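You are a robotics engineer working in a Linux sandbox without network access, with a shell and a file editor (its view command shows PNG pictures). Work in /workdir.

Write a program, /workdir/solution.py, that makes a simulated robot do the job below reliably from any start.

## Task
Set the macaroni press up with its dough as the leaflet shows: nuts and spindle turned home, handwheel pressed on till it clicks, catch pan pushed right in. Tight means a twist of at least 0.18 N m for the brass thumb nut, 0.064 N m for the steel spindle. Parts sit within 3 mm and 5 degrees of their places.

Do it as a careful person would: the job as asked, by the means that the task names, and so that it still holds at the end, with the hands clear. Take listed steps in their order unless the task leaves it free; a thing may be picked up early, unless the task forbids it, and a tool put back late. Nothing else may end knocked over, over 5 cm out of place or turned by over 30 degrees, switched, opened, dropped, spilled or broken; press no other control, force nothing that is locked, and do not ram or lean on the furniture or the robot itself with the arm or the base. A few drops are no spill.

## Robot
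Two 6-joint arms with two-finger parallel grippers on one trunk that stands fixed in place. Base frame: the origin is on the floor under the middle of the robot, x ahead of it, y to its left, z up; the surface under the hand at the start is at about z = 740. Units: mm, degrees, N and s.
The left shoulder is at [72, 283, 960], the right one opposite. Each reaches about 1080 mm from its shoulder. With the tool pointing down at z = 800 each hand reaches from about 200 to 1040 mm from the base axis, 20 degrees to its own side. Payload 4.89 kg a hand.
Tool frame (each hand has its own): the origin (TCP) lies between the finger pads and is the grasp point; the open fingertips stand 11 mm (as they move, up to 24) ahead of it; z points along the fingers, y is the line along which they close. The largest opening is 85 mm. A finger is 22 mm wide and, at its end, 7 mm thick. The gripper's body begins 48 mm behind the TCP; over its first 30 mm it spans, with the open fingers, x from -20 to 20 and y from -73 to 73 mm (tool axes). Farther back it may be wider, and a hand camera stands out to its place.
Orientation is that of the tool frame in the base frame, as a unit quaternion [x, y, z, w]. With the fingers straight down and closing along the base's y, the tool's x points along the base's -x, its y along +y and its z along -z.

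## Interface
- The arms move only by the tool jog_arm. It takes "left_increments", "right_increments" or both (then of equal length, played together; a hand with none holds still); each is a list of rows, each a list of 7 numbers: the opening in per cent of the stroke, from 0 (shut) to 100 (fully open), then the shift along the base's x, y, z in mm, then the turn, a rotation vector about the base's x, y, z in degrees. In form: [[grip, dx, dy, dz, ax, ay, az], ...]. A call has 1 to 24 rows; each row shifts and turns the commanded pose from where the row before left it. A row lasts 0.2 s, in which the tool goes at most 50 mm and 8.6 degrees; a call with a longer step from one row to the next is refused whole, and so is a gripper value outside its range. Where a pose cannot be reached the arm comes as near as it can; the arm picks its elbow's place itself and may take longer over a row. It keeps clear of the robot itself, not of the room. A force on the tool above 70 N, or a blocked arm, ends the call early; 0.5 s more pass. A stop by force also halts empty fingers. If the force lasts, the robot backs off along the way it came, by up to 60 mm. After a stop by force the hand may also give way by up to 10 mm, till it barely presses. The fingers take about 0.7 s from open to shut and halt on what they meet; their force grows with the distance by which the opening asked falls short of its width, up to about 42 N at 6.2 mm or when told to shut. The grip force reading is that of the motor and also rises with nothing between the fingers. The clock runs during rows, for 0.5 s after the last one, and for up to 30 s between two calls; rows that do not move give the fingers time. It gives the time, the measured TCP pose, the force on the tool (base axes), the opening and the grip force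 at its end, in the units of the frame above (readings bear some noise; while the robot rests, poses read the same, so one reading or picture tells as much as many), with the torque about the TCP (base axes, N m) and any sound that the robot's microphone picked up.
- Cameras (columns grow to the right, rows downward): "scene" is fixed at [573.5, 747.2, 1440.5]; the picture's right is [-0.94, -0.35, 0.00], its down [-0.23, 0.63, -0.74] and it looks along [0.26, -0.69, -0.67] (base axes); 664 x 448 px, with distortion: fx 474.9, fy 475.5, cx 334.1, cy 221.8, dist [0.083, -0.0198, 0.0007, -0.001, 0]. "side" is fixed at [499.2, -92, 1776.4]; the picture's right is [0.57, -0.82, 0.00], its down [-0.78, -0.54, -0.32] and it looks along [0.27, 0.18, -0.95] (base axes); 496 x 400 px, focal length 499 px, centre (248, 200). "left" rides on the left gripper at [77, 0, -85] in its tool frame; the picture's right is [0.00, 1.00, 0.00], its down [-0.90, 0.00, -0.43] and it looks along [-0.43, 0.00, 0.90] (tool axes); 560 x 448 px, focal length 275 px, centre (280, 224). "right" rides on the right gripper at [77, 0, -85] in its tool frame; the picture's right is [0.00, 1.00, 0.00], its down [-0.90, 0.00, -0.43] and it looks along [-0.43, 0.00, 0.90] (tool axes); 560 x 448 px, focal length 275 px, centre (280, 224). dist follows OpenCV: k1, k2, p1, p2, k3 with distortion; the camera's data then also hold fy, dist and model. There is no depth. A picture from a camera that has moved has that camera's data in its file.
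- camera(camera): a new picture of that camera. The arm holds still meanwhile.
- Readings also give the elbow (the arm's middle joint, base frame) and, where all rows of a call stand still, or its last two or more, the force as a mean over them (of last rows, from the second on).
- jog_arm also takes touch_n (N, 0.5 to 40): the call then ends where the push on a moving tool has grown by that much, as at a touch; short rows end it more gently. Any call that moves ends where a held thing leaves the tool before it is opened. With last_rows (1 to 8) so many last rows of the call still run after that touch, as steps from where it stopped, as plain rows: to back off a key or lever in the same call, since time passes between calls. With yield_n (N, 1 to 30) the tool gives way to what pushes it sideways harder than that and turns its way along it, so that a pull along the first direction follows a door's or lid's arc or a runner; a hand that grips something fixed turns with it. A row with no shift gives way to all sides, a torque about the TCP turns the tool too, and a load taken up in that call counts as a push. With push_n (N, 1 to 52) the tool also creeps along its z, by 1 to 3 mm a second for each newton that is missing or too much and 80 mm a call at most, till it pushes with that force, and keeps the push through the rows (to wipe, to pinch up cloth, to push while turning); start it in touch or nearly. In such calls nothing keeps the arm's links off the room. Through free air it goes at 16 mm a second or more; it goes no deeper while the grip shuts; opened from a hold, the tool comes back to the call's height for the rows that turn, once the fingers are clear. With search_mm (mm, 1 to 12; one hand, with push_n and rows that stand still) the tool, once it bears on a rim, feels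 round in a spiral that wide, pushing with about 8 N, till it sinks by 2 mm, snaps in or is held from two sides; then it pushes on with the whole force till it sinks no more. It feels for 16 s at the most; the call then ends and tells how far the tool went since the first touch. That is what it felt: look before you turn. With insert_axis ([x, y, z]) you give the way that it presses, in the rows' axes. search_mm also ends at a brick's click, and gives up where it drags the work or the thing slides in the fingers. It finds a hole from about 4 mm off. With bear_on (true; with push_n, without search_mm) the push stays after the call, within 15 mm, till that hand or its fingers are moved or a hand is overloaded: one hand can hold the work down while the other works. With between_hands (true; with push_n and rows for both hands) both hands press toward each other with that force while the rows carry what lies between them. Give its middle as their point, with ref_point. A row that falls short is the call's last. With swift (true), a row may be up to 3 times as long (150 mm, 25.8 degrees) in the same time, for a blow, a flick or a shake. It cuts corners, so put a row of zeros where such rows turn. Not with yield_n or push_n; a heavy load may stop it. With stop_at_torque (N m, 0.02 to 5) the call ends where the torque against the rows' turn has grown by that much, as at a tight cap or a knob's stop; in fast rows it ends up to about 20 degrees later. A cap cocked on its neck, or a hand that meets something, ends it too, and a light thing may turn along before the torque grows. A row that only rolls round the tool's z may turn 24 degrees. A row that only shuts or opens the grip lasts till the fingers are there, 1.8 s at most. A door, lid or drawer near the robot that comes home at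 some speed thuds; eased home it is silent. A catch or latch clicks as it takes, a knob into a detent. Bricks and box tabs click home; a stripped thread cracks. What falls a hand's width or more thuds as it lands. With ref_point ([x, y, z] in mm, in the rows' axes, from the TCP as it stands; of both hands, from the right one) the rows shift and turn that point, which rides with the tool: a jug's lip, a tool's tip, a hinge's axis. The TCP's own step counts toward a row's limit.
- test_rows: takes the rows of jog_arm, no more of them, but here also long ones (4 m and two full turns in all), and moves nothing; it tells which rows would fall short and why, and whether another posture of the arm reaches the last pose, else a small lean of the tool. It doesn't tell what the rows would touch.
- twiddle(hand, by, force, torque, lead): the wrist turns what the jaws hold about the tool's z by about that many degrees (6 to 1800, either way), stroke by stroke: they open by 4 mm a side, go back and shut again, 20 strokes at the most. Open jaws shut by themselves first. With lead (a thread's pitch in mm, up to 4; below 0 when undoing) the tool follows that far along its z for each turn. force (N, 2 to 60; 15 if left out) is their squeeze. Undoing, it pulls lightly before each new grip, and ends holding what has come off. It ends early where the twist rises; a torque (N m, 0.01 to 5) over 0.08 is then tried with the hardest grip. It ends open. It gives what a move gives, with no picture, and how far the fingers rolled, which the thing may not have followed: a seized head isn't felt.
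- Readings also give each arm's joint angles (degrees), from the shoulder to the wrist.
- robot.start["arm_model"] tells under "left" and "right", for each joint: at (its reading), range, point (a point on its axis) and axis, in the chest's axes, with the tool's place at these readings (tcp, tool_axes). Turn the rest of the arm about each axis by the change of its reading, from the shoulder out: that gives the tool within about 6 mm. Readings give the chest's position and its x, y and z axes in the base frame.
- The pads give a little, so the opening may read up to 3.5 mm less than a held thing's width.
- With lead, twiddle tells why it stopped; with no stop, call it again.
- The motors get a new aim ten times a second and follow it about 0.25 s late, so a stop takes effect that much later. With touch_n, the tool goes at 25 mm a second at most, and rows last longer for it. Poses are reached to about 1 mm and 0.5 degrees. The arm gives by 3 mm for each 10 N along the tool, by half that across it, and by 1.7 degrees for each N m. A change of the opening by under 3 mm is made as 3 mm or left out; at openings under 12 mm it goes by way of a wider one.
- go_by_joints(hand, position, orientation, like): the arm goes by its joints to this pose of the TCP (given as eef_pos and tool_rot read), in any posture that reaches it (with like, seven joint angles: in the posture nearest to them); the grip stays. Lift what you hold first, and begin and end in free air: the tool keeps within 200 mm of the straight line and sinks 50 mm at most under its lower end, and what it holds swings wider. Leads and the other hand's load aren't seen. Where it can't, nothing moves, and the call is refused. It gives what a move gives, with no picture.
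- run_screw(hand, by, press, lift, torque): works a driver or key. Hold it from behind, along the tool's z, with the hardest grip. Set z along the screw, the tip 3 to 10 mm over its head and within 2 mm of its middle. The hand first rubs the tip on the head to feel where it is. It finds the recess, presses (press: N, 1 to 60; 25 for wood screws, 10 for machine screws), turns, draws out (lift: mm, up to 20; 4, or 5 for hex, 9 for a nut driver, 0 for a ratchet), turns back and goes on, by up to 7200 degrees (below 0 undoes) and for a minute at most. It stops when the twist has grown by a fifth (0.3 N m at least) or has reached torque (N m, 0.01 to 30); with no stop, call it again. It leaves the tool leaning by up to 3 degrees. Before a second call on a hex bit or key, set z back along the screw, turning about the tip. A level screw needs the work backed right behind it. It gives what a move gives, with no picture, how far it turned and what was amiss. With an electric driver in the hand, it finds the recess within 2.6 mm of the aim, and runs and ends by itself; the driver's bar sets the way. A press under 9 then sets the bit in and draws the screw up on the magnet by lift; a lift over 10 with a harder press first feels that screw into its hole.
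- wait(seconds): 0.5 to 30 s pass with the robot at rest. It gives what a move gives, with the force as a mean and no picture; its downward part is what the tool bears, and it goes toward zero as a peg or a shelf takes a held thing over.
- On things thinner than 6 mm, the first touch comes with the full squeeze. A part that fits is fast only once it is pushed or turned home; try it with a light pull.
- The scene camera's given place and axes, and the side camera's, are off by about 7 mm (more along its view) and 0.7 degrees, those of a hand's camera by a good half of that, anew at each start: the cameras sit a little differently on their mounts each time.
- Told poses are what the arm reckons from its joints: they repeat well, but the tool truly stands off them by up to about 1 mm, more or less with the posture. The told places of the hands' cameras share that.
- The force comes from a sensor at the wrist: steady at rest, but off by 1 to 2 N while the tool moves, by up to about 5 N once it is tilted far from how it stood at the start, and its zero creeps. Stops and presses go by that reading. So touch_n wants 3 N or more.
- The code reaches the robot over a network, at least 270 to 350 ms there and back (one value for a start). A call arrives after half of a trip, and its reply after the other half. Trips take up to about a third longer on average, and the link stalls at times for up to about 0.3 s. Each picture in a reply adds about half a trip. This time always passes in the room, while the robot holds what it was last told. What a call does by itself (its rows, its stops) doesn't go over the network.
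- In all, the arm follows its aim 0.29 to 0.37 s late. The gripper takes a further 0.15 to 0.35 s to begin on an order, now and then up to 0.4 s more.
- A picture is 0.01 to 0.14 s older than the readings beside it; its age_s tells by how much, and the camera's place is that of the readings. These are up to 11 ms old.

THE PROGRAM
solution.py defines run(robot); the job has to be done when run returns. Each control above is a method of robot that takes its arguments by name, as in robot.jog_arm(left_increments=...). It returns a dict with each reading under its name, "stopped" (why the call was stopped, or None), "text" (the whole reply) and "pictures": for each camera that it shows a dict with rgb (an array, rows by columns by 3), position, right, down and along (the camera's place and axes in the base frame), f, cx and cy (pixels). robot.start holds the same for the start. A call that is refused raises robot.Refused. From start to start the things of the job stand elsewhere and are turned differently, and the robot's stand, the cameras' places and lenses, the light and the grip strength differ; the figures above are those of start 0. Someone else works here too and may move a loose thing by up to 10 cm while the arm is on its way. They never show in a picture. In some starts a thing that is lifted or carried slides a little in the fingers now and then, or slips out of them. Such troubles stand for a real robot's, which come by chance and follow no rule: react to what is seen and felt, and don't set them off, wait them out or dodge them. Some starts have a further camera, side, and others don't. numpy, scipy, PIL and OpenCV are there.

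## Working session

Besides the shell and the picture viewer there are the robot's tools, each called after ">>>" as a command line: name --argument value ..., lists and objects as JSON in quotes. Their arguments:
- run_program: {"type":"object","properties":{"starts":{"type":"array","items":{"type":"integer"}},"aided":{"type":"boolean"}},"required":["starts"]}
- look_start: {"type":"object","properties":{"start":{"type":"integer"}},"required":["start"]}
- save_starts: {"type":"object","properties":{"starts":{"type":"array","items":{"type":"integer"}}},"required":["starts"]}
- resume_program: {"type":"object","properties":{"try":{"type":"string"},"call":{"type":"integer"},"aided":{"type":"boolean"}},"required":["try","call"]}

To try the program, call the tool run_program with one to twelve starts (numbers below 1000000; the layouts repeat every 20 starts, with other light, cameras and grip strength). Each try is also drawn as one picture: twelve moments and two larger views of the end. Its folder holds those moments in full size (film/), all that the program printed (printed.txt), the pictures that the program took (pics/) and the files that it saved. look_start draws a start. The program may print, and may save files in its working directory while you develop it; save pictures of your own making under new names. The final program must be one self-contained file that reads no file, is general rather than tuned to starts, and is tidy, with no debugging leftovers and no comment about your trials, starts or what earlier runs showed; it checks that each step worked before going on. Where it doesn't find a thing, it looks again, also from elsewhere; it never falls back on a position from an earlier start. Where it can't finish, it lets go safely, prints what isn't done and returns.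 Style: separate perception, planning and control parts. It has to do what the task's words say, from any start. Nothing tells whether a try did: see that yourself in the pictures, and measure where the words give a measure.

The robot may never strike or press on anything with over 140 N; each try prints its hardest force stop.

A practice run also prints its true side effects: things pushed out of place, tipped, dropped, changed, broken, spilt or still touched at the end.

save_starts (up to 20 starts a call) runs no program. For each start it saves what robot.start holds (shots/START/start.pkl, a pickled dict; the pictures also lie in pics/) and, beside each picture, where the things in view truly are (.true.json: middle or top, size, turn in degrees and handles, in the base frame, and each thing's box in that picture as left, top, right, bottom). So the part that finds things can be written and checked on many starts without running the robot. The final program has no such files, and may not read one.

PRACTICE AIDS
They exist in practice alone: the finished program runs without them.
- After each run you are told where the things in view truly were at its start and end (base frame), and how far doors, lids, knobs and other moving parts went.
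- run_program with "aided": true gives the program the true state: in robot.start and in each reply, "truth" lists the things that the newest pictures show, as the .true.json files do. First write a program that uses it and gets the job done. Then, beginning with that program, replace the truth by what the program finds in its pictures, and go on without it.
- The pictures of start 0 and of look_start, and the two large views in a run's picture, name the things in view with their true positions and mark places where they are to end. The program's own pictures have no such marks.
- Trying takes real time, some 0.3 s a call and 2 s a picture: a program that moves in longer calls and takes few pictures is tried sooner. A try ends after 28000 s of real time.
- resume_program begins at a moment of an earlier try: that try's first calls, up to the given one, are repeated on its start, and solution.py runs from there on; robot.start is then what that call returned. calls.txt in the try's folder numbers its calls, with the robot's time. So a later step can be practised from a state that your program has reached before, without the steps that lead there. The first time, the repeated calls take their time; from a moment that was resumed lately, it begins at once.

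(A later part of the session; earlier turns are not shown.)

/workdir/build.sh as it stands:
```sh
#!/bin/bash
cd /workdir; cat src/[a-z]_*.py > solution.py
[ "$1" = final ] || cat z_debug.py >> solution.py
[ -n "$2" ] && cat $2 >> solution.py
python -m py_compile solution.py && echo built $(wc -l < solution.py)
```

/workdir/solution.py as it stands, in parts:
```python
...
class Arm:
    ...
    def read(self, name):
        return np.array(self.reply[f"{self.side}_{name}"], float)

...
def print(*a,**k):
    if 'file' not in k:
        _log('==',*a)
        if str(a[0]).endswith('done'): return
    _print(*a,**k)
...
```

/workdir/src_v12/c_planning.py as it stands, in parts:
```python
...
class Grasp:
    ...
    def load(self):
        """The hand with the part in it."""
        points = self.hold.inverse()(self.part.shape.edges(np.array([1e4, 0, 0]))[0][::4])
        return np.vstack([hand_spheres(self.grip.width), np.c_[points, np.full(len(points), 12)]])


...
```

```bash
cd /workdir && ./build.sh final && cp solution.py final_v12.py && (python -m pyflakes solution.py 2>&1 | head -5); awk 'length>120' solution.py; grep -n -i "open(\|pickle\|truth\|debug\|trial\|start [0-9]\|layout\|TODO\|import " solution.py; grep -n "print(" solution.py; python - <<'E'
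import ast,re,collections
src=open('solution.py').read(); tree=ast.parse(src)
names=[n.name for n in ast.walk(tree) if isinstance(n,(ast.FunctionDef,ast.ClassDef))]
names+=[t.id for n in tree.body if isinstance(n,ast.Assign) for x in n.targets for t in ast.walk(x) if isinstance(t,ast.Name)]
c=collections.Counter(re.findall(r'\w+',src))
print('unused:',[n for n in set(names) if c[n]<2 and not n.startswith('__')])
E
tail -8 solution.py; grep -n "PARKED" solution.py; sed -n '/    def travel/,/    def creep/p' solution.py
```

```text
built 2068
python3.13: No module named pyflakes
7:from copy import copy
8:from dataclasses import dataclass, field
9:from functools import cache, cached_property
10:from itertools import groupby, pairwise, product
12:import cv2
13:import numpy as np
14:from scipy.spatial.transform import Rotation
2031:            print(f"{name}: {trouble}")
2039:                print(f"{name}: done")
2067:        print("Not in place:", ", ".join(seat.part.name for seat in job.undone()))
unused: ['run']
        self.attempt("pan", self.push_pan)


def run(robot):
    job = Job(robot)
    if not job.tried("press", job.assemble):
        print("Not in place:", ", ".join(seat.part.name for seat in job.undone()))
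    job.tried("hands clear", job.busy.park)
921:PARKED = np.array([430.0, 420.0, 1040.0])  # where the left hand waits while the right one works, and the mirror of it
942:        self.parked, self.neighbour = PARKED * [1, self.outward, 1], PARKED * [1, -self.outward, 1]
    def travel(self, pose, leeway=12):
        """Goes up, across and down to a pose, which has to be reached within so many mm and degrees."""
        posture = self.chain.posture(pose)
        if posture is None:
            raise Setback("a pose is out of reach")
        roll = posture[0] - self.roll
        hand = self.grasp.load if self.grasp else hand_spheres(max(self.opening, self.read("gripper_width")))
        rise, fall = plan_route(self.scene, self.chain, self.pose, pose, roll, hand)
        pace = 30 if self.grasp else 45
        self.move(eased_steps(self.pose, rise, pace) + eased_steps(rise, fall, pace, roll)
                  + eased_steps(fall, pose, 22) + pause(2))
        if max(np.linalg.norm(self.pose.p - pose.p), np.linalg.norm(turn_between(self.pose.R, pose.R))) > leeway:
            self.straighten()
            raise Setback("the arm does not get through")

    def straighten(self):
        """Stands the tool upright; where the robot holds the arm off itself, it gives way toward its own side."""
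        for _ in range(3):
            self.creep(Pose(self.pose.p + UP * 5, levelled(self.pose.R)))
            if self.pose.tilt > 170:
                break
            self.creep(self.pose.shifted([0, 50 * self.outward, 0]))

    def creep(self, pose, pace=2.0, touch=5.0):
```

>>> run_program --starts '[370,371,372,373,374,375,376,377,378,379]'

```text
start 370: the program ran to its end; ended at 1150 s after 464 calls; force stops 0; side effects: none; picture: runs/046_start370/film.png
truly, at the start (base frame, mm): red press stand middle [632.0, -85.0, 837.0], turned -180.0 degrees; brass macaroni die middle [605.0, 198.0, 757.0], turned -30.0 degrees; steel barrel middle [729.0, 84.0, 786.0], turned -92.0 degrees; pasta dough middle [468.0, 225.0, 764.0], turned 93.0 degrees; white plunger middle [647.0, 86.0, 763.0], turned -92.0 degrees; red press bridge middle [512.0, -241.0, 755.0], turned -33.0 degrees; steel catch pan middle [728.0, 233.0, 758.0], turned 71.0 degrees; brass thumb nut middle [663.0, -309.0, 757.0], turned -134.0 degrees; brass thumb nut middle [592.0, -382.0, 757.0], turned 167.0 degrees; steel spindle middle [720.0, -365.0, 792.0], turned -90.0 degrees; black handwheel middle [754.0, -231.0, 762.0], turned -117.0 degrees; dough board middle [646.0, 131.0, 744.0], turned -92.0 degrees; fittings board middle [640.0, -310.0, 759.0], turned -90.0 degrees; blue t-shirt middle [648.0, 504.0, 784.0], its own corners (two of the hem, then the upper outer ends) [[759.0, 508.0, 743.0], [645.0, 505.0, 741.0], [748.0, 575.0, 741.0], [723.0, 445.0, 741.0]], the middle of its top edge [525.0, 536.0, 743.0], 12% lying open; press leaflet middle [915.0, 122.0, 873.0], turned -91.0 degrees
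truly, at the end (base frame, mm): red press stand middle [632.0, -85.0, 837.0], turned -180.0 degrees; steel barrel middle [632.0, -105.0, 847.0], turned -91.0 degrees; pasta dough middle [632.0, -107.0, 849.0], turned 101.0 degrees; white plunger middle [632.0, -106.0, 891.0], turned -103.0 degrees; red press bridge middle [632.0, -105.0, 915.0], turned 0.0 degrees; steel catch pan middle [632.0, -88.0, 764.0], turned -179.0 degrees; brass thumb nut middle [568.0, -106.0, 930.0], turned 28.0 degrees; brass thumb nut middle [696.0, -105.0, 930.0], turned -95.0 degrees; steel spindle middle [632.0, -105.0, 950.0], turned -142.0 degrees; black handwheel middle [632.0, -105.0, 995.0], turned -102.0 degrees; blue t-shirt middle [648.0, 504.0, 784.0], its own corners (two of the hem, then the upper outer ends) [[759.0, 508.0, 743.0], [645.0, 505.0, 741.0], [748.0, 575.0, 741.0], [723.0, 445.0, 741.0]], the middle of its top edge [525.0, 536.0, 743.0], 12% lying open; fittings board middle [640.0, -310.0, 759.0], turned -90.0 degrees; red napkin middle [619.0, -609.0, 758.0], its own corners [[614.0, -694.0, 741.0], [532.0, -575.0, 741.0], [562.0, -563.0, 741.0], [718.0, -576.0, 741.0]], 29% lying open
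right side: done
left side: done
pan found: done
die: done
barrel: done
dough: done
dough centred: done
plunger: stopped in row 6 (left hand): the held thing left the tool; the commanded pose is now the measured one
plunger: done
bridge: stopped in row 6 (right hand): the held thing left the tool; the commanded pose is now the measured one
bridge: done
nut: done
nut: done
spindle: done
handwheel: done
pan: done

start 371: the program ran to its end; ended at 1654 s after 636 calls; force stops 0; side effects: none; picture: runs/046_start371/film.png
truly, at the start (base frame, mm): red press stand middle [681.0, -29.0, 837.0], turned 168.0 degrees; brass macaroni die middle [587.0, 138.0, 757.0], turned 140.0 degrees; steel barrel middle [775.0, 165.0, 786.0], turned -90.0 degrees; pasta dough middle [599.0, 366.0, 764.0], turned 5.0 degrees; white plunger middle [693.0, 142.0, 763.0], turned -143.0 degrees; red press bridge middle [598.0, -253.0, 756.0], turned -93.0 degrees; steel catch pan middle [747.0, 262.0, 759.0], turned -90.0 degrees; brass thumb nut middle [718.0, -205.0, 757.0], turned 70.0 degrees; brass thumb nut middle [685.0, -362.0, 750.0], turned -115.0 degrees; steel spindle middle [764.0, -317.0, 792.0], turned -93.0 degrees; black handwheel middle [808.0, -228.0, 762.0], turned 166.0 degrees; dough board middle [690.0, 210.0, 744.0], turned -90.0 degrees; blue t-shirt middle [698.0, 554.0, 784.0], its own corners (two of the hem, then the upper outer ends) [[809.0, 558.0, 743.0], [695.0, 555.0, 741.0], [798.0, 625.0, 741.0], [773.0, 495.0, 741.0]], the middle of its top edge [575.0, 586.0, 743.0], 12% lying open; press leaflet middle [951.0, 131.0, 873.0], turned -88.0 degrees; fittings board middle [688.0, -257.0, 759.0], turned -93.0 degrees
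truly, at the end (base frame, mm): red press stand middle [681.0, -29.0, 837.0], turned 167.0 degrees; brass macaroni die middle [676.0, -49.0, 814.0], turned 147.0 degrees; steel barrel middle [675.0, -48.0, 847.0], turned -91.0 degrees; pasta dough middle [677.0, -49.0, 849.0], turned -177.0 degrees; white plunger middle [676.0, -49.0, 891.0], turned -155.0 degrees; red press bridge middle [677.0, -49.0, 915.0], turned 168.0 degrees; steel catch pan middle [680.0, -32.0, 764.0], turned 168.0 degrees; brass thumb nut middle [614.0, -35.0, 930.0], turned -171.0 degrees; brass thumb nut middle [739.0, -62.0, 930.0], turned -135.0 degrees; steel spindle middle [677.0, -49.0, 950.0], turned -160.0 degrees; black handwheel middle [677.0, -49.0, 995.0], turned 180.0 degrees; blue t-shirt middle [698.0, 554.0, 784.0], its own corners (two of the hem, then the upper outer ends) [[809.0, 558.0, 743.0], [695.0, 555.0, 741.0], [798.0, 625.0, 741.0], [773.0, 495.0, 741.0]], the middle of its top edge [575.0, 586.0, 743.0], 12% lying open; red napkin middle [669.0, -559.0, 758.0], its own corners [[664.0, -644.0, 741.0], [582.0, -525.0, 741.0], [612.0, -513.0, 741.0], [768.0, -526.0, 741.0]], 29% lying open; fittings board middle [688.0, -257.0, 759.0], turned -93.0 degrees; dough board middle [690.0, 210.0, 744.0], turned -90.0 degrees
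right side: done
left side: done
pan found: done
die: done
barrel: done
dough: stopped in row 21 (left hand): the held thing left the tool; the commanded pose is now the measured one
dough: stopped in row 5 (left hand): the held thing left the tool; the commanded pose is now the measured one
dough: done
dough centred: done
plunger: done
bridge: done
nut: stopped in row 17 (right hand): the held thing left the tool; the commanded pose is now the measured one
nut: stopped in row 20 (right hand): the held thing left the tool; the commanded pose is now the measured one
nut: done
nut: stopped in row 5 (right hand): the held thing left the tool; the commanded pose is now the measured one
nut: done
spindle: done
handwheel: done
pan: done

start 372: the program ran to its end; ended at 1000 s after 401 calls; force stops 0; side effects: none; picture: runs/046_start372/film.png
truly, at the start (base frame, mm): red press stand middle [650.0, -37.0, 837.0], turned -158.0 degrees; brass macaroni die middle [615.0, 170.0, 757.0], turned -75.0 degrees; steel barrel middle [781.0, 166.0, 786.0], turned -145.0 degrees; pasta dough middle [578.0, 263.0, 776.0], turned -168.0 degrees; white plunger middle [690.0, 152.0, 763.0], turned -3.0 degrees; red press bridge middle [562.0, -208.0, 756.0], turned 9.0 degrees; steel catch pan middle [742.0, 307.0, 759.0], turned -109.0 degrees; brass thumb nut middle [709.0, -234.0, 757.0], turned -28.0 degrees; brass thumb nut middle [661.0, -341.0, 757.0], turned 111.0 degrees; steel spindle middle [762.0, -325.0, 792.0], turned -91.0 degrees; black handwheel middle [792.0, -242.0, 762.0], turned 13.0 degrees; fittings board middle [684.0, -268.0, 759.0], turned -91.0 degrees; dough board middle [686.0, 230.0, 744.0], turned -89.0 degrees;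 red napkin middle [669.0, -559.0, 758.0], its own corners [[664.0, -644.0, 741.0], [582.0, -525.0, 741.0], [612.0, -513.0, 741.0], [768.0, -526.0, 741.0]], 29% lying open
truly, at the end (base frame, mm): red press stand middle [650.0, -36.0, 837.0], turned -158.0 degrees; brass macaroni die middle [657.0, -54.0, 814.0], turned -68.0 degrees; steel barrel middle [658.0, -54.0, 847.0], turned -118.0 degrees; pasta dough middle [657.0, -57.0, 849.0], turned -178.0 degrees; white plunger middle [657.0, -54.0, 891.0], turned -53.0 degrees; red press bridge middle [657.0, -55.0, 915.0], turned 22.0 degrees; steel catch pan middle [650.0, -39.0, 764.0], turned -158.0 degrees; brass thumb nut middle [598.0, -79.0, 930.0], turned 75.0 degrees; brass thumb nut middle [717.0, -30.0, 930.0], turned -131.0 degrees; steel spindle middle [657.0, -55.0, 950.0], turned -122.0 degrees; black handwheel middle [657.0, -55.0, 995.0], turned 20.0 degrees; blue t-shirt middle [698.0, 554.0, 784.0], its own corners (two of the hem, then the upper outer ends) [[809.0, 558.0, 743.0], [695.0, 555.0, 741.0], [798.0, 625.0, 741.0], [773.0, 495.0, 741.0]], the middle of its top edge [575.0, 586.0, 743.0], 12% lying open; red napkin middle [669.0, -559.0, 758.0], its own corners [[664.0, -644.0, 741.0], [582.0, -525.0, 741.0], [612.0, -513.0, 741.0], [768.0, -526.0, 741.0]], 29% lying open; fittings board middle [684.0, -268.0, 759.0], turned -91.0 degrees; dough board middle [686.0, 230.0, 744.0], turned -89.0 degrees
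right side: done
left side: done
pan found: done
die: done
barrel: done
dough: done
dough centred: done
plunger: stopped in row 10 (left hand): the held thing left the tool; the commanded pose is now the measured one
plunger: done
bridge: done
nut: done
nut: done
spindle: done
handwheel: done
pan: done

start 373: the program ran to its end; ended at 962 s after 399 calls; force stops 0; side effects: none; picture: runs/046_start373/film.png
truly, at the start (base frame, mm): red press stand middle [621.0, 33.0, 837.0], turned -168.0 degrees; brass macaroni die middle [547.0, 230.0, 757.0], turned -92.0 degrees; steel barrel middle [739.0, 226.0, 786.0], turned -64.0 degrees; pasta dough middle [531.0, 323.0, 776.0], turned -17.0 degrees; white plunger middle [622.0, 212.0, 763.0], turned 29.0 degrees; red press bridge middle [550.0, -210.0, 756.0], turned -90.0 degrees; steel catch pan middle [667.0, 352.0, 759.0], turned -133.0 degrees; brass thumb nut middle [637.0, -181.0, 757.0], turned 2.0 degrees; brass thumb nut middle [610.0, -340.0, 748.0], turned 52.0 degrees; steel spindle middle [720.0, -265.0, 792.0], turned -90.0 degrees; black handwheel middle [689.0, -116.0, 762.0], turned 76.0 degrees; dough board middle [629.0, 272.0, 744.0], turned -92.0 degrees; fittings board middle [640.0, -210.0, 759.0], turned -90.0 degrees; blue t-shirt middle [647.0, 605.0, 784.0], its own corners (two of the hem, then the upper outer ends) [[759.0, 608.0, 743.0], [645.0, 605.0, 741.0], [747.0, 676.0, 741.0], [723.0, 545.0, 741.0]], the middle of its top edge [524.0, 636.0, 743.0], 12% lying open
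truly, at the end (base frame, mm): red press stand middle [621.0, 33.0, 837.0], turned -168.0 degrees; brass macaroni die middle [625.0, 13.0, 814.0], turned -81.0 degrees; steel barrel middle [625.0, 14.0, 847.0], turned -67.0 degrees; pasta dough middle [627.0, 12.0, 849.0], turned -36.0 degrees; white plunger middle [625.0, 14.0, 891.0], turned 16.0 degrees; red press bridge middle [625.0, 14.0, 915.0], turned -169.0 degrees; steel catch pan middle [621.0, 30.0, 764.0], turned -169.0 degrees; brass thumb nut middle [687.0, 26.0, 930.0], turned 115.0 degrees; brass thumb nut middle [562.0, 0.0, 930.0], turned -173.0 degrees; steel spindle middle [625.0, 14.0, 950.0], turned -135.0 degrees; black handwheel middle [625.0, 14.0, 995.0], turned 108.0 degrees; red napkin middle [619.0, -508.0, 758.0], its own corners [[614.0, -593.0, 741.0], [533.0, -475.0, 741.0], [562.0, -463.0, 741.0], [719.0, -475.0, 741.0]], 29% lying open; blue t-shirt middle [647.0, 605.0, 784.0], its own corners (two of the hem, then the upper outer ends) [[759.0, 608.0, 743.0], [645.0, 605.0, 741.0], [747.0, 676.0, 741.0], [723.0, 545.0, 741.0]], the middle of its top edge [524.0, 636.0, 743.0], 12% lying open; dough board middle [629.0, 272.0, 744.0], turned -92.0 degrees; fittings board middle [640.0, -210.0, 759.0], turned -90.0 degrees
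right side: done
left side: done
pan found: done
die: done
barrel: done
dough: done
dough centred: done
plunger: done
bridge: done
nut: done
nut: it was moved
nut: done
spindle: done
handwheel: done
pan: done

start 374: the program ran to its end; ended at 1362 s after 531 calls; force stops 0; side effects: none; picture: runs/046_start374/film.png
truly, at the start (base frame, mm): red press stand middle [644.0, 62.0, 837.0], turned -22.0 degrees; brass macaroni die middle [599.0, 246.0, 757.0], turned 163.0 degrees; steel barrel middle [802.0, 242.0, 786.0], turned -128.0 degrees; pasta dough middle [539.0, 453.0, 764.0], turned -146.0 degrees; white plunger middle [661.0, 368.0, 763.0], turned 60.0 degrees; red press bridge middle [600.0, -160.0, 756.0], turned -90.0 degrees; steel catch pan middle [782.0, 374.0, 759.0], turned -55.0 degrees; brass thumb nut middle [707.0, -97.0, 757.0], turned -120.0 degrees; brass thumb nut middle [616.0, -289.0, 748.0], turned -48.0 degrees; steel spindle middle [770.0, -215.0, 792.0], turned -90.0 degrees; black handwheel middle [801.0, -140.0, 762.0], turned -79.0 degrees; dough board middle [690.0, 310.0, 744.0], turned -90.0 degrees; fittings board middle [690.0, -160.0, 759.0], turned -90.0 degrees; press leaflet middle [957.0, 276.0, 873.0], turned -90.0 degrees; red napkin middle [669.0, -459.0, 758.0], its own corners [[664.0, -544.0, 741.0], [582.0, -425.0, 741.0], [612.0, -413.0, 741.0], [768.0, -426.0, 741.0]], 29% lying open; blue t-shirt middle [698.0, 654.0, 784.0], its own corners (two of the hem, then the upper outer ends) [[809.0, 658.0, 743.0], [695.0, 655.0, 741.0], [798.0, 725.0, 741.0], [773.0, 595.0, 741.0]], the middle of its top edge [575.0, 686.0, 743.0], 12% lying open
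truly, at the end (base frame, mm): red press stand middle [644.0, 62.0, 837.0], turned -22.0 degrees; brass macaroni die middle [651.0, 81.0, 814.0], turned 166.0 degrees; steel barrel middle [651.0, 82.0, 847.0], turned -150.0 degrees; pasta dough middle [651.0, 80.0, 849.0], turned -85.0 degrees; white plunger middle [651.0, 81.0, 891.0], turned 23.0 degrees; red press bridge middle [651.0, 80.0, 915.0], turned 158.0 degrees; steel catch pan middle [645.0, 64.0, 764.0], turned -23.0 degrees; brass thumb nut middle [592.0, 105.0, 930.0], turned 17.0 degrees; brass thumb nut middle [711.0, 57.0, 930.0], turned 105.0 degrees; steel spindle middle [651.0, 80.0, 950.0], turned -106.0 degrees; black handwheel middle [651.0, 80.0, 995.0], turned -46.0 degrees; red napkin middle [669.0, -459.0, 758.0], its own corners [[664.0, -544.0, 741.0], [582.0, -425.0, 741.0], [612.0, -413.0, 741.0], [768.0, -426.0, 741.0]], 29% lying open; dough board middle [690.0, 310.0, 744.0], turned -90.0 degrees; blue t-shirt middle [698.0, 654.0, 784.0], its own corners (two of the hem, then the upper outer ends) [[809.0, 658.0, 743.0], [695.0, 655.0, 741.0], [798.0, 725.0, 741.0], [773.0, 595.0, 741.0]], the middle of its top edge [575.0, 686.0, 743.0], 12% lying open
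right side: done
left side: done
pan found: done
die: stopped in row 6 (left hand): the held thing left the tool; the commanded pose is now the measured one
die: stopped in row 6 (left hand): the held thing left the tool; the commanded pose is now the measured one
die: done
barrel: done
dough: done
dough centred: done
plunger: stopped in row 9 (left hand): the held thing left the tool; the commanded pose is now the measured one
plunger: done
bridge: done
nut: done
nut: done
spindle: done
handwheel: it does not go in
handwheel: done
pan: done

start 375: the program ran to its end; ended at 1236 s after 486 calls; force stops 0; side effects: none; picture: runs/046_start375/film.png
truly, at the start (base frame, mm): red press stand middle [600.0, -32.0, 837.0], turned -164.0 degrees; brass macaroni die middle [616.0, 135.0, 757.0], turned -78.0 degrees; steel barrel middle [788.0, 184.0, 786.0], turned 92.0 degrees; pasta dough middle [610.0, 244.0, 776.0], turned 22.0 degrees; white plunger middle [692.0, 165.0, 763.0], turned -90.0 degrees; red press bridge middle [562.0, -262.0, 755.0], turned 48.0 degrees; steel catch pan middle [730.0, 297.0, 759.0], turned -116.0 degrees; brass thumb nut middle [668.0, -200.0, 757.0], turned 12.0 degrees; brass thumb nut middle [691.0, -332.0, 757.0], turned 119.0 degrees; steel spindle middle [770.0, -315.0, 792.0], turned -90.0 degrees; black handwheel middle [766.0, -178.0, 762.0], turned -126.0 degrees; dough board middle [690.0, 210.0, 744.0], turned -90.0 degrees; blue t-shirt middle [698.0, 554.0, 784.0], its own corners (two of the hem, then the upper outer ends) [[809.0, 558.0, 743.0], [695.0, 555.0, 741.0], [798.0, 625.0, 741.0], [773.0, 495.0, 741.0]], the middle of its top edge [575.0, 586.0, 743.0], 12% lying open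; fittings board middle [690.0, -260.0, 759.0], turned -90.0 degrees
truly, at the end (base frame, mm): red press stand middle [600.0, -32.0, 837.0], turned -164.0 degrees; brass macaroni die middle [606.0, -51.0, 814.0], turned -78.0 degrees; steel barrel middle [606.0, -51.0, 847.0], turned 103.0 degrees; pasta dough middle [607.0, -52.0, 849.0], turned -5.0 degrees; white plunger middle [606.0, -51.0, 891.0], turned -104.0 degrees; red press bridge middle [606.0, -52.0, 915.0], turned 17.0 degrees; steel catch pan middle [600.0, -35.0, 764.0], turned -164.0 degrees; brass thumb nut middle [667.0, -33.0, 930.0], turned 120.0 degrees; brass thumb nut middle [544.0, -69.0, 930.0], turned -130.0 degrees; steel spindle middle [606.0, -52.0, 950.0], turned -127.0 degrees; black handwheel middle [606.0, -52.0, 995.0], turned -10.0 degrees; blue t-shirt middle [698.0, 554.0, 784.0], its own corners (two of the hem, then the upper outer ends) [[809.0, 558.0, 743.0], [695.0, 555.0, 741.0], [798.0, 625.0, 741.0], [773.0, 495.0, 741.0]], the middle of its top edge [575.0, 586.0, 743.0], 12% lying open; red napkin middle [669.0, -559.0, 758.0], its own corners [[664.0, -644.0, 741.0], [582.0, -525.0, 741.0], [612.0, -513.0, 741.0], [768.0, -526.0, 741.0]], 29% lying open; fittings board middle [690.0, -260.0, 759.0], turned -90.0 degrees; dough board middle [690.0, 210.0, 744.0], turned -90.0 degrees
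right side: done
left side: done
pan found: done
die: stopped in row 6 (left hand): the held thing left the tool; the commanded pose is now the measured one
die: done
barrel: done
dough: stopped in row 18 (left hand): the held thing left the tool; the commanded pose is now the measured one
dough: done
dough centred: done
plunger: done
bridge: done
nut: done
nut: done
spindle: done
handwheel: stopped in row 11 (right hand): the held thing left the tool; the commanded pose is now the measured one
handwheel: done
pan: done

start 376: the program ran to its end; ended at 938 s after 377 calls; force stops 0; side effects: none; picture: runs/046_start376/film.png
truly, at the start (base frame, mm): red press stand middle [554.0, 99.0, 837.0], turned 171.0 degrees; brass macaroni die middle [475.0, 253.0, 757.0], turned 64.0 degrees; steel barrel middle [685.0, 257.0, 786.0], turned -9.0 degrees; pasta dough middle [488.0, 400.0, 776.0], turned -46.0 degrees; white plunger middle [592.0, 265.0, 763.0], turned -90.0 degrees; red press bridge middle [464.0, -111.0, 755.0], turned 29.0 degrees; steel catch pan middle [636.0, 393.0, 759.0], turned 91.0 degrees; brass thumb nut middle [605.0, -68.0, 757.0], turned 137.0 degrees; brass thumb nut middle [558.0, -235.0, 757.0], turned 88.0 degrees; steel spindle middle [659.0, -217.0, 792.0], turned -97.0 degrees; black handwheel middle [633.0, -156.0, 762.0], turned -79.0 degrees; dough board middle [590.0, 310.0, 744.0], turned -90.0 degrees; fittings board middle [585.0, -153.0, 759.0], turned -97.0 degrees; press leaflet middle [868.0, 243.0, 873.0], turned -86.0 degrees; blue t-shirt middle [598.0, 654.0, 784.0], its own corners (two of the hem, then the upper outer ends) [[709.0, 658.0, 743.0], [595.0, 655.0, 741.0], [698.0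, 725.0, 741.0], [673.0, 595.0, 741.0]], the middle of its top edge [475.0, 686.0, 743.0], 12% lying open; red napkin middle [569.0, -459.0, 758.0], its own corners [[564.0, -544.0, 741.0], [482.0, -425.0, 741.0], [512.0, -413.0, 741.0], [668.0, -426.0, 741.0]], 29% lying open
truly, at the end (base frame, mm): red press stand middle [553.0, 99.0, 837.0], turned 171.0 degrees; brass macaroni die middle [550.0, 79.0, 814.0], turned 85.0 degrees; steel barrel middle [550.0, 79.0, 847.0], turned -18.0 degrees; pasta dough middle [553.0, 78.0, 849.0], turned -71.0 degrees; white plunger middle [550.0, 79.0, 891.0], turned -114.0 degrees; red press bridge middle [550.0, 79.0, 915.0], turned -9.0 degrees; steel catch pan middle [554.0, 96.0, 764.0], turned 172.0 degrees; brass thumb nut middle [487.0, 89.0, 930.0], turned -87.0 degrees; brass thumb nut middle [614.0, 69.0, 930.0], turned -163.0 degrees; steel spindle middle [550.0, 79.0, 950.0], turned -93.0 degrees; black handwheel middle [550.0, 79.0, 995.0], turned -15.0 degrees; red napkin middle [569.0, -459.0, 758.0], its own corners [[564.0, -544.0, 741.0], [482.0, -425.0, 741.0], [512.0, -413.0, 741.0], [668.0, -426.0, 741.0]], 29% lying open; dough board middle [590.0, 310.0, 744.0], turned -90.0 degrees; blue t-shirt middle [598.0, 654.0, 784.0], its own corners (two of the hem, then the upper outer ends) [[709.0, 658.0, 743.0], [595.0, 655.0, 741.0], [698.0, 725.0, 741.0], [673.0, 595.0, 741.0]], the middle of its top edge [475.0, 686.0, 743.0], 12% lying open; fittings board middle [585.0, -153.0, 759.0], turned -97.0 degrees
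right side: done
left side: done
pan found: done
die: done
barrel: done
dough: done
dough centred: done
plunger: done
bridge: done
nut: done
nut: done
spindle: done
handwheel: done
pan: done

start 377: the program ran to its end; ended at 1057 s after 410 calls; force stops 0; side effects: none; picture: runs/046_start377/film.png
truly, at the start (base frame, mm): red press stand middle [715.0, -30.0, 837.0], turned 12.0 degrees; brass macaroni die middle [573.0, 139.0, 757.0], turned -84.0 degrees; steel barrel middle [776.0, 158.0, 786.0], turned -91.0 degrees; pasta dough middle [603.0, 237.0, 776.0], turned -58.0 degrees; white plunger middle [693.0, 159.0, 763.0], turned -91.0 degrees; red press bridge middle [592.0, -253.0, 756.0], turned -94.0 degrees; steel catch pan middle [721.0, 304.0, 758.0], turned -7.0 degrees; brass thumb nut middle [691.0, -175.0, 757.0], turned 167.0 degrees; brass thumb nut middle [660.0, -343.0, 757.0], turned 177.0 degrees; steel spindle middle [758.0, -319.0, 792.0], turned -94.0 degrees; black handwheel middle [759.0, -259.0, 762.0], turned 79.0 degrees; fittings board middle [682.0, -259.0, 759.0], turned -94.0 degrees; red napkin middle [669.0, -558.0, 758.0], its own corners [[664.0, -643.0, 741.0], [583.0, -525.0, 741.0], [612.0, -513.0, 741.0], [769.0, -525.0, 741.0]], 29% lying open; dough board middle [692.0, 204.0, 744.0], turned -91.0 degrees
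truly, at the end (base frame, mm): red press stand middle [715.0, -30.0, 837.0], turned 12.0 degrees; brass macaroni die middle [711.0, -11.0, 814.0], turned -43.0 degrees; steel barrel middle [711.0, -11.0, 847.0], turned -81.0 degrees; pasta dough middle [711.0, -12.0, 849.0], turned -64.0 degrees; white plunger middle [711.0, -10.0, 891.0], turned -94.0 degrees; red press bridge middle [711.0, -11.0, 915.0], turned 12.0 degrees; steel catch pan middle [714.0, -28.0, 764.0], turned 12.0 degrees; brass thumb nut middle [648.0, -24.0, 930.0], turned -86.0 degrees; brass thumb nut middle [774.0, 3.0, 930.0], turned -84.0 degrees; steel spindle middle [711.0, -11.0, 950.0], turned -133.0 degrees; black handwheel middle [711.0, -11.0, 995.0], turned 57.0 degrees; blue t-shirt middle [697.0, 555.0, 784.0], its own corners (two of the hem, then the upper outer ends) [[809.0, 558.0, 743.0], [695.0, 555.0, 741.0], [797.0, 626.0, 741.0], [773.0, 495.0, 741.0]], the middle of its top edge [574.0, 586.0, 743.0], 12% lying open; red napkin middle [669.0, -558.0, 758.0], its own corners [[664.0, -643.0, 741.0], [583.0, -525.0, 741.0], [612.0, -513.0, 741.0], [769.0, -525.0, 741.0]], 29% lying open; fittings board middle [682.0, -259.0, 759.0], turned -94.0 degrees
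right side: done
left side: done
pan found: done
die: done
barrel: done
dough: done
dough centred: done
plunger: done
bridge: done
nut: done
nut: done
pan laid ready: done
spindle: done
handwheel: done
pan: done

start 378: the program ran to its end; ended at 1227 s after 470 calls; force stops 0; side effects: none; picture: runs/046_start378/film.png
truly, at the start (base frame, mm): red press stand middle [767.0, 15.0, 837.0], turned 13.0 degrees; brass macaroni die middle [631.0, 233.0, 757.0], turned -89.0 degrees; steel barrel middle [859.0, 157.0, 782.0], turned -2.0 degrees; pasta dough middle [632.0, 334.0, 776.0], turned -38.0 degrees; white plunger middle [706.0, 181.0, 763.0], turned -88.0 degrees; red press bridge middle [673.0, -217.0, 756.0], turned -85.0 degrees; steel catch pan middle [795.0, 279.0, 759.0], turned 52.0 degrees; brass thumb nut middle [769.0, -214.0, 757.0], turned 89.0 degrees; brass thumb nut middle [708.0, -337.0, 748.0], turned 86.0 degrees; steel spindle middle [821.0, -251.0, 792.0], turned -86.0 degrees; black handwheel middle [808.0, -152.0, 762.0], turned -86.0 degrees; dough board middle [740.0, 260.0, 744.0], turned -90.0 degrees; fittings board middle [737.0, -202.0, 759.0], turned -86.0 degrees; blue t-shirt middle [748.0, 604.0, 784.0], its own corners (two of the hem, then the upper outer ends) [[859.0, 608.0, 743.0], [745.0, 605.0, 741.0], [848.0, 675.0, 741.0], [823.0, 545.0, 741.0]], the middle of its top edge [625.0, 636.0, 743.0], 12% lying open
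truly, at the end (base frame, mm): red press stand middle [767.0, 16.0, 837.0], turned 13.0 degrees; brass macaroni die middle [763.0, 36.0, 814.0], turned -29.0 degrees; steel barrel middle [764.0, 36.0, 847.0], turned -8.0 degrees; pasta dough middle [763.0, 37.0, 849.0], turned 8.0 degrees; white plunger middle [763.0, 35.0, 891.0], turned -100.0 degrees; red press bridge middle [763.0, 35.0, 915.0], turned -167.0 degrees; steel catch pan middle [768.0, 19.0, 764.0], turned 13.0 degrees; brass thumb nut middle [701.0, 21.0, 930.0], turned -128.0 degrees; brass thumb nut middle [825.0, 49.0, 930.0], turned -172.0 degrees; steel spindle middle [763.0, 35.0, 950.0], turned -137.0 degrees; black handwheel middle [763.0, 35.0, 995.0], turned -74.0 degrees; red napkin middle [719.0, -509.0, 758.0], its own corners [[714.0, -594.0, 741.0], [632.0, -475.0, 741.0], [662.0, -463.0, 741.0], [818.0, -476.0, 741.0]], 29% lying open; blue t-shirt middle [748.0, 604.0, 784.0], its own corners (two of the hem, then the upper outer ends) [[859.0, 608.0, 743.0], [745.0, 605.0, 741.0], [848.0, 675.0, 741.0], [823.0, 545.0, 741.0]], the middle of its top edge [625.0, 636.0, 743.0], 12% lying open
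right side: done
left side: done
pan found: done
die: done
barrel: done
dough: done
dough centred: done
plunger: done
bridge: done
nut: done
nut: done
pan laid ready: stopped in row 8 (left hand): the held thing left the tool; the commanded pose is now the measured one
pan laid ready: done
spindle: done
handwheel: done
pan: done

start 379: the program ran to its end; ended at 1359 s after 571 calls; force stops 0; side effects: none; picture: runs/046_start379/film.png
truly, at the start (base frame, mm): red press stand middle [780.0, -85.0, 837.0], turned -87.0 degrees; brass macaroni die middle [657.0, 71.0, 757.0], turned 96.0 degrees; steel barrel middle [848.0, 124.0, 786.0], turned -69.0 degrees; pasta dough middle [612.0, 217.0, 776.0], turned 67.0 degrees; white plunger middle [733.0, 116.0, 763.0], turned -89.0 degrees; red press bridge middle [610.0, -310.0, 755.0], turned 123.0 degrees; steel catch pan middle [786.0, 215.0, 759.0], turned -89.0 degrees; brass thumb nut middle [742.0, -317.0, 757.0], turned -145.0 degrees; brass thumb nut middle [689.0, -440.0, 748.0], turned 117.0 degrees; steel spindle middle [820.0, -365.0, 792.0], turned -90.0 degrees; black handwheel middle [805.0, -298.0, 762.0], turned 85.0 degrees; fittings board middle [740.0, -310.0, 759.0], turned -90.0 degrees; dough board middle [730.0, 161.0, 744.0], turned -89.0 degrees
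truly, at the end (base frame, mm): red press stand middle [780.0, -85.0, 837.0], turned -86.0 degrees; steel barrel middle [800.0, -84.0, 847.0], turned -125.0 degrees; white plunger middle [800.0, -84.0, 891.0], turned -66.0 degrees; red press bridge middle [799.0, -85.0, 915.0], turned -86.0 degrees; steel catch pan middle [783.0, -86.0, 764.0], turned -87.0 degrees; brass thumb nut middle [796.0, -20.0, 930.0], turned -39.0 degrees; brass thumb nut middle [804.0, -148.0, 930.0], turned -124.0 degrees; steel spindle middle [799.0, -85.0, 950.0], turned -111.0 degrees; black handwheel middle [799.0, -85.0, 995.0], turned 135.0 degrees; blue t-shirt middle [748.0, 504.0, 784.0], its own corners (two of the hem, then the upper outer ends) [[859.0, 508.0, 743.0], [745.0, 505.0, 741.0], [848.0, 575.0, 741.0], [823.0, 445.0, 741.0]], the middle of its top edge [625.0, 536.0, 743.0], 12% lying open; fittings board middle [740.0, -310.0, 759.0], turned -90.0 degrees; red napkin middle [719.0, -609.0, 758.0], its own corners [[714.0, -694.0, 741.0], [632.0, -575.0, 741.0], [662.0, -563.0, 741.0], [818.0, -576.0, 741.0]], 29% lying open
right side: done
left side: done
pan found: done
die: done
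barrel: done
dough: it gives way in the fingers
dough: it slipped out
dough: it gives way in the fingers
dough: it was moved
dough: it was moved
dough: done
dough centred: done
plunger: done
bridge: it is not where it was
bridge: done
nut: done
nut: done
spindle: done
handwheel: done
pan: stopped in row 6 (left hand): the held thing left the tool; the commanded pose is now the measured one
pan: done
```

```bash
cd /workdir; for r in 376 373 372; do echo "-- $r"; grep -n "camera" runs/046_start$r/calls.txt | sed -n 1,200p | awk '{print $1,$2,$3,$4,$5}' | sed -n 24,42p | tr '\n' ';'; echo; done; head -3 runs/046_start376/calls.txt | cut -c1-200; ls runs/046_start376/pics | sed -n 1,12p | tr '\n' ' '; cat rp.py | head -40
```

```text
-- 376
63:63 153.7 s camera ;70:70 166.5 s camera ;72:72 171.4 s camera ;74:74 175.7 s camera ;76:76 180.9 s camera ;85:85 199.8 s camera ;87:87 203.1 s camera ;94:94 217.5 s camera ;96:96 220.5 s camera ;98:98 225.7 s camera ;100:100 229.9 s camera ;102:102 236.4 s camera ;108:108 250.3 s camera ;110:110 253.7 s camera ;117:117 266.7 s camera ;120:120 276.5 s camera ;122:122 280.7 s camera ;124:124 285.9 s camera ;127:127 295.6 s camera ;
-- 373
62:62 151.3 s camera ;69:69 163.6 s camera ;71:71 168.3 s camera ;73:73 172.3 s camera ;75:75 177.1 s camera ;87:87 198.2 s camera ;92:92 204.7 s camera ;102:102 221.7 s camera ;104:104 225.3 s camera ;106:106 230.8 s camera ;108:108 234.9 s camera ;110:110 241.2 s camera ;116:116 255.3 s camera ;118:118 258.7 s camera ;125:125 271.1 s camera ;128:128 280.9 s camera ;130:130 285.1 s camera ;132:132 292.1 s camera ;139:139 308.7 s camera ;
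-- 372
63:63 158.2 s camera ;70:70 171.7 s camera ;72:72 176.5 s camera ;74:74 180.8 s camera ;76:76 185.6 s camera ;85:85 203.9 s camera ;87:87 207.3 s camera ;94:94 221.9 s camera ;96:96 225.7 s camera ;98:98 230.7 s camera ;100:100 234.9 s camera ;102:102 241.2 s camera ;113:113 264.5 s camera ;115:115 268.2 s camera ;117:117 272.9 s camera ;119:119 277.3 s camera ;121:121 281.6 s camera ;123:123 287.2 s camera ;125:125 291.4 s camera ;
1 3.1 s jog_arm
2 6.0 s jog_arm
3 6.3 s camera
000_left.json 000_left.png 000_right.json 000_right.png 000_scene.json 000_scene.png 000_side.json 000_side.png 004_right.json 004_right.png 006_right.json 006_right.png from dev import *
def pics(run):
    P=pickle.load(open(glob.glob(f'/workdir/runs/{run}')[0]+'/pics.pkl','rb'))
    for p in P: p['rgb']=cv2.imdecode(p['rgb'],1)
    return P
def view(p):
    c=Camera(); c.mount=Pose(*p['mount']); return View(p,c,p['w'])
def crop(v,point,half,k):
    q=v.project(np.array(point,float)); return up(cv2.getRectSubPix(v.rgb,(2*half,2*half),tuple(map(float,q))),k)
def ptruth(p,n): return [t for t in p['truth'] or [] if t['name'].endswith(n)]
```

```bash
cd /workdir && cat dev.py | head -30; ls runs/046_start376/pics | grep png | sed -n 30,45p | tr '\n' ' '; cat runs/046_start376/pics/097_left.json 2>/dev/null | head -c 600; sed -n '/^def fit/,/^def six/p' src/b_perception.py | head -70
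```

```text
import glob
for f in sorted(glob.glob('/workdir/src/[a-z]_*.py')): exec(compile(open(f).read(),f,'exec'))
from ds import *
np.set_printoptions(precision=2,suppress=True,linewidth=170)
def tru(d,n,key='start'):
    return [t for t in d[key]['truth'] if t['name'].endswith(n)]
def stand_true(d):
    t=tru(d,'stand')[0]; R=turn(UP*t['yaw']); return Pose(np.r_[t['centre'][:2],TABLE]+20*R[:,1],R)
def draw(view,items,k=3,crop=None,pad=15,size=None):
    im=up(view.rgb,k).copy(); allp=[]
    for shape,pose in items:
        P,px,n=expected_edges(view,shape,pose); allp.append(px)
        for q in px: cv2.circle(im,tuple(((q+0.5)*k*4-2).astype(int)),3,(0,255,255),-1,cv2.LINE_AA,2)
    if size:
        a=np.vstack(allp); c=(a.min(0)+a.max(0))/2*k if len(a) else np.array([280,224])*k
        return cv2.getRectSubPix(im,(size,size),tuple(map(float,c)))
    return im
CAL=pickle.load(open('/workdir/cal.pkl','rb'))
def camera_of(s,side):
    c=Camera(); c.mount=Pose(*CAL[s,side][:2]); return c
def stand_of(s,side): return Pose(*CAL[s,side][2:])
SIDE=dict(die='left',barrel='left',dough='left',plunger='left',pan='left',bridge='right',nut0='right',nut1='right',spindle='right',handwheel='right')
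def true_of(d,n,key='start'):
    t=tru(d,n.rstrip('01'),key); return t[int(n[-1])] if n.startswith('nut') else t[0]
093_left.png 095_left.png 098_left.png 108_left.png 111_left.png 119_left.png 121_left.png 123_left.png 126_left.png 128_left.png 135_left.png 137_left.png 145_left.png 149_right.png 151_right.png 153_right.png def fit(views, shape, guess, slack, reaches=(6, 4, 3, 2, 2, 1.5, 1.5), covers=()):
    """Moves a shape until its edges lie on those of the pictures; gives the pose and the share of edges found."""
    pose, support = guess, 0.0
    for reach in reaches:
        equations = np.vstack([edge_equations(view, shape, pose, reach, covers) for view in views])
        if len(equations) < 8:
            return guess, 0.0
        support = np.mean(equations[:, -1] * np.exp(-equations[:, -2] ** 2 / 2))
        pose = stepped(pose, robust_step(equations, reach, gap(guess, pose), slack))
    return pose, support


def best_fit(views, shape, guesses, *terms):
    return max((fit(views, shape, guess, *terms) for guess in guesses), key=lambda fitted: fitted[1])


def calibrate(camera, views, guess):
    """Fits the camera's mount and the stand's pose to views of the stand taken with open fingers."""
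    pose, slack = guess, np.r_[six([10, 10, 0.3], [0.02, 0.02, 5]), six(2, 0.15)]
    for i, reach in enumerate((12, 10, 8, 6, 4, 3, 2, 4, 3, 2, 1.5, 1.5)):
        equations = [edge_equations(view, STAND.shape, pose, reach) for view in views]
        if i > 6:
            equations += [edge_equations(view, PADS, view.tool, reach) for view in views]
        step = robust_step(np.vstack(equations), reach,
                           np.r_[gap(guess, pose), gap(NOMINAL_MOUNT, camera.mount)], slack)
        pose, camera.mount = stepped(pose, step[:6]), stepped(camera.mount, step[6:])
    return fit(views, STAND.shape, pose, slack[:6], (1.5,))


def track_stand(views, earlier, covers):
    """The stand's pose near an earlier one and its support; it is taken to have slid only if that fits far better."""
    guess, reaches = Pose([*earlier.p[:2], TABLE], turn(UP * earlier.yaw)), (5, 3, 2, 1.5, 1.5)
    unmoved = fit(views, STAND.shape, guess, six([2, 2, 0.5], [0.02, 0.02, 1]), reaches, covers)
    others = [guess @ Pose(by, turn(UP * yaw)) for by in np.r_[ring(4, 0, 6), ring(9, 0, 10)] for yaw in (-3, 3)]
    slid = best_fit(views, STAND.shape, others, six([4, 4, 0.5], [0.02, 0.02, 3]), reaches, covers)
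    return slid if slid[1] > unmoved[1] + 0.1 else unmoved


def find_wall(views, stand):
    """The pose of the wall behind the stand; None if the views do not show its foot."""
    guesses = [Pose(stand.p + [behind, 0, 0]) for behind in range(240, 600, 8)]
    pose, support = best_fit(views, BACK_WALL, guesses, six([6, 0.01, 0.01], 0.01), (4, 3, 2))
    return pose if support > 0.35 else None


@dataclass(eq=False)
class Sighting:
    part: Part
    pose: Pose
    score: float

    @property
    def middle(self):
        return self.pose([0, 0, self.part.height / 2])

    @property
    def in_holder(self):
        return self.part is SPINDLE and self.pose.tilt < 10 and abs(self.pose.p[2] - BOARD) < 6

    def near(self, other, reach=22):
        return np.linalg.norm(self.middle - other.middle) < reach


def seen_mean(views, points, value):
    """Mean of value(view, pixels) over the points of each row and the views that show them."""
    total = count = 0
    for view in views:
        pixels = view.project(points)
        seen = view.shows(pixels)
        total, count = total + (value(view, pixels) * seen).sum(1), count + seen.sum(1)
```

```bash
cd /workdir && for r in 376 373 372; do ls runs/046_start$r/pics | grep png | sed -n 22,36p | tr '\n' ' '; echo; done; cat runs/046_start376/pics/098_left.json | head -c 500; python - <<'E'
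import cv2,glob,json,numpy as np
ims=[]
for r in (376,373,372):
    fs=sorted(glob.glob(f'runs/046_start{r}/pics/*_left.png'))
    row=[]
    for f in fs:
        j=json.load(open(f[:-4]+'.json'))
        if j['along'][2]<0 and 85<=int(f.split('/')[-1][:3])<=112: 
            im=cv2.imread(f); cv2.putText(im,f'{r} '+f.split('/')[-1][:3],(5,40),0,1.3,(255,0,255),3); row.append(cv2.resize(im,None,fx=.5,fy=.5,interpolation=cv2.INTER_AREA))
    row=(row+[np.zeros_like(row[0])]*5)[:5]
    ims.append(np.hstack(row))
cv2.imwrite('v/a.png',np.vstack(ims))
E
```

```text
055_left.png 064_left.png 067_left.png 069_left.png 072_left.png 079_left.png 082_left.png 090_left.png 093_left.png 095_left.png 098_left.png 108_left.png 111_left.png 119_left.png 121_left.png 
055_left.png 063_left.png 066_left.png 068_left.png 071_left.png 079_left.png 081_left.png 089_left.png 092_left.png 094_left.png 096_left.png 111_left.png 116_left.png 127_left.png 130_left.png 
056_left.png 065_left.png 068_left.png 070_left.png 073_left.png 081_left.png 083_left.png 091_left.png 094_left.png 096_left.png 098_left.png 109_left.png 112_left.png 120_left.png 122_left.png 
{"position": [413.7, 381.0, 939.0], "right": [-0.2595, 0.9657, -0.0038], "down": [0.8718, 0.236, 0.4294], "along": [0.4155, 0.1081, -0.9031], "f": 275.4, "cx": 280.0, "cy": 224.0, "age_s": 0.042}
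```

View /workdir/v/a.png

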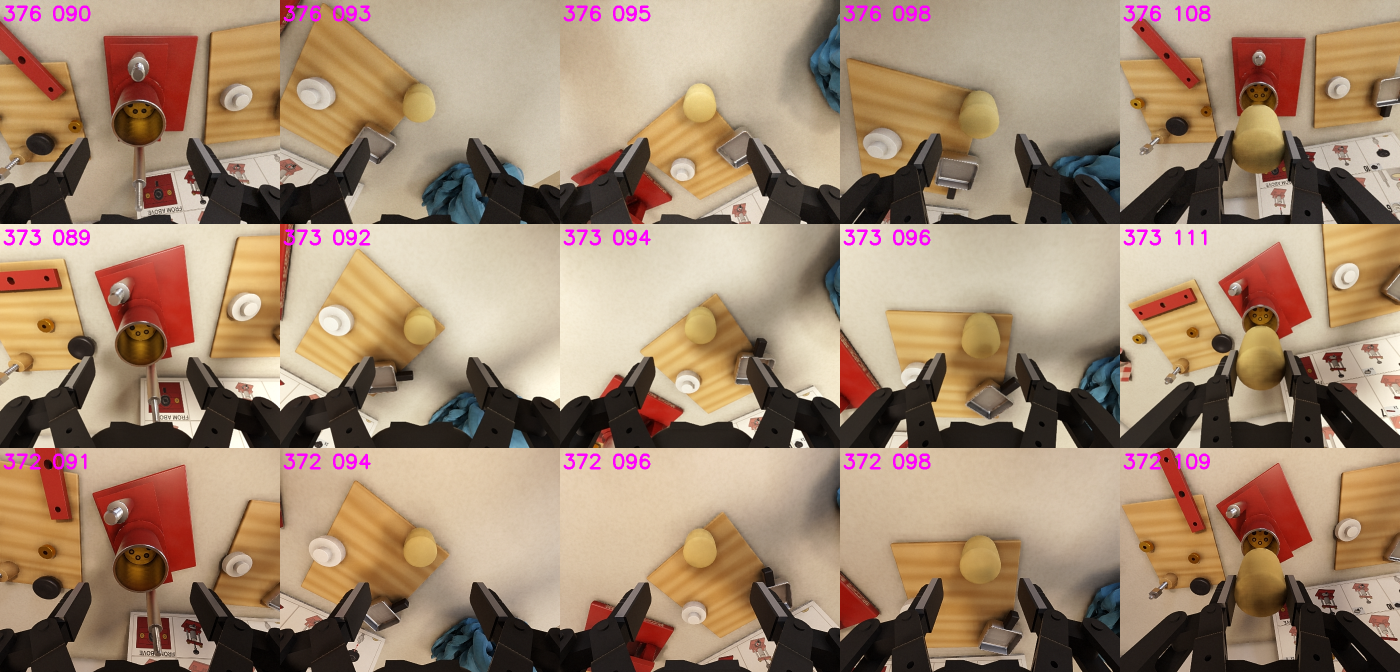

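```bash
cd /workdir && python - <<'E'
import cv2,glob,json,numpy as np
ims=[]
for r,first,c in ((376,119,(550.3,79)),(373,127,(624.8,13.6)),(372,120,(657.2,-54.8))):
    fs=[f for f in sorted(glob.glob(f'runs/046_start{r}/pics/*_left.png')) if int(f.split('/')[-1][:3])>=first][:4]
    row=[]
    for f in fs:
        j=json.load(open(f[:-4]+'.json'))
        d=np.r_[c,880]-j['position']; q=np.array([d@j['right'],d@j['down']])/(d@j['along'])*j['f']+[280,224]
        im=cv2.resize(cv2.getRectSubPix(cv2.imread(f),(150,150),tuple(map(float,q))),(330,330),interpolation=cv2.INTER_CUBIC)
        cv2.putText(im,f'{r} '+f.split('/')[-1][:3],(5,20),0,.7,(255,0,255),2); row.append(im)
    ims.append(np.hstack(row))
cv2.imwrite('v/a.png',np.vstack(ims))
E
```

```text
(no output)
```

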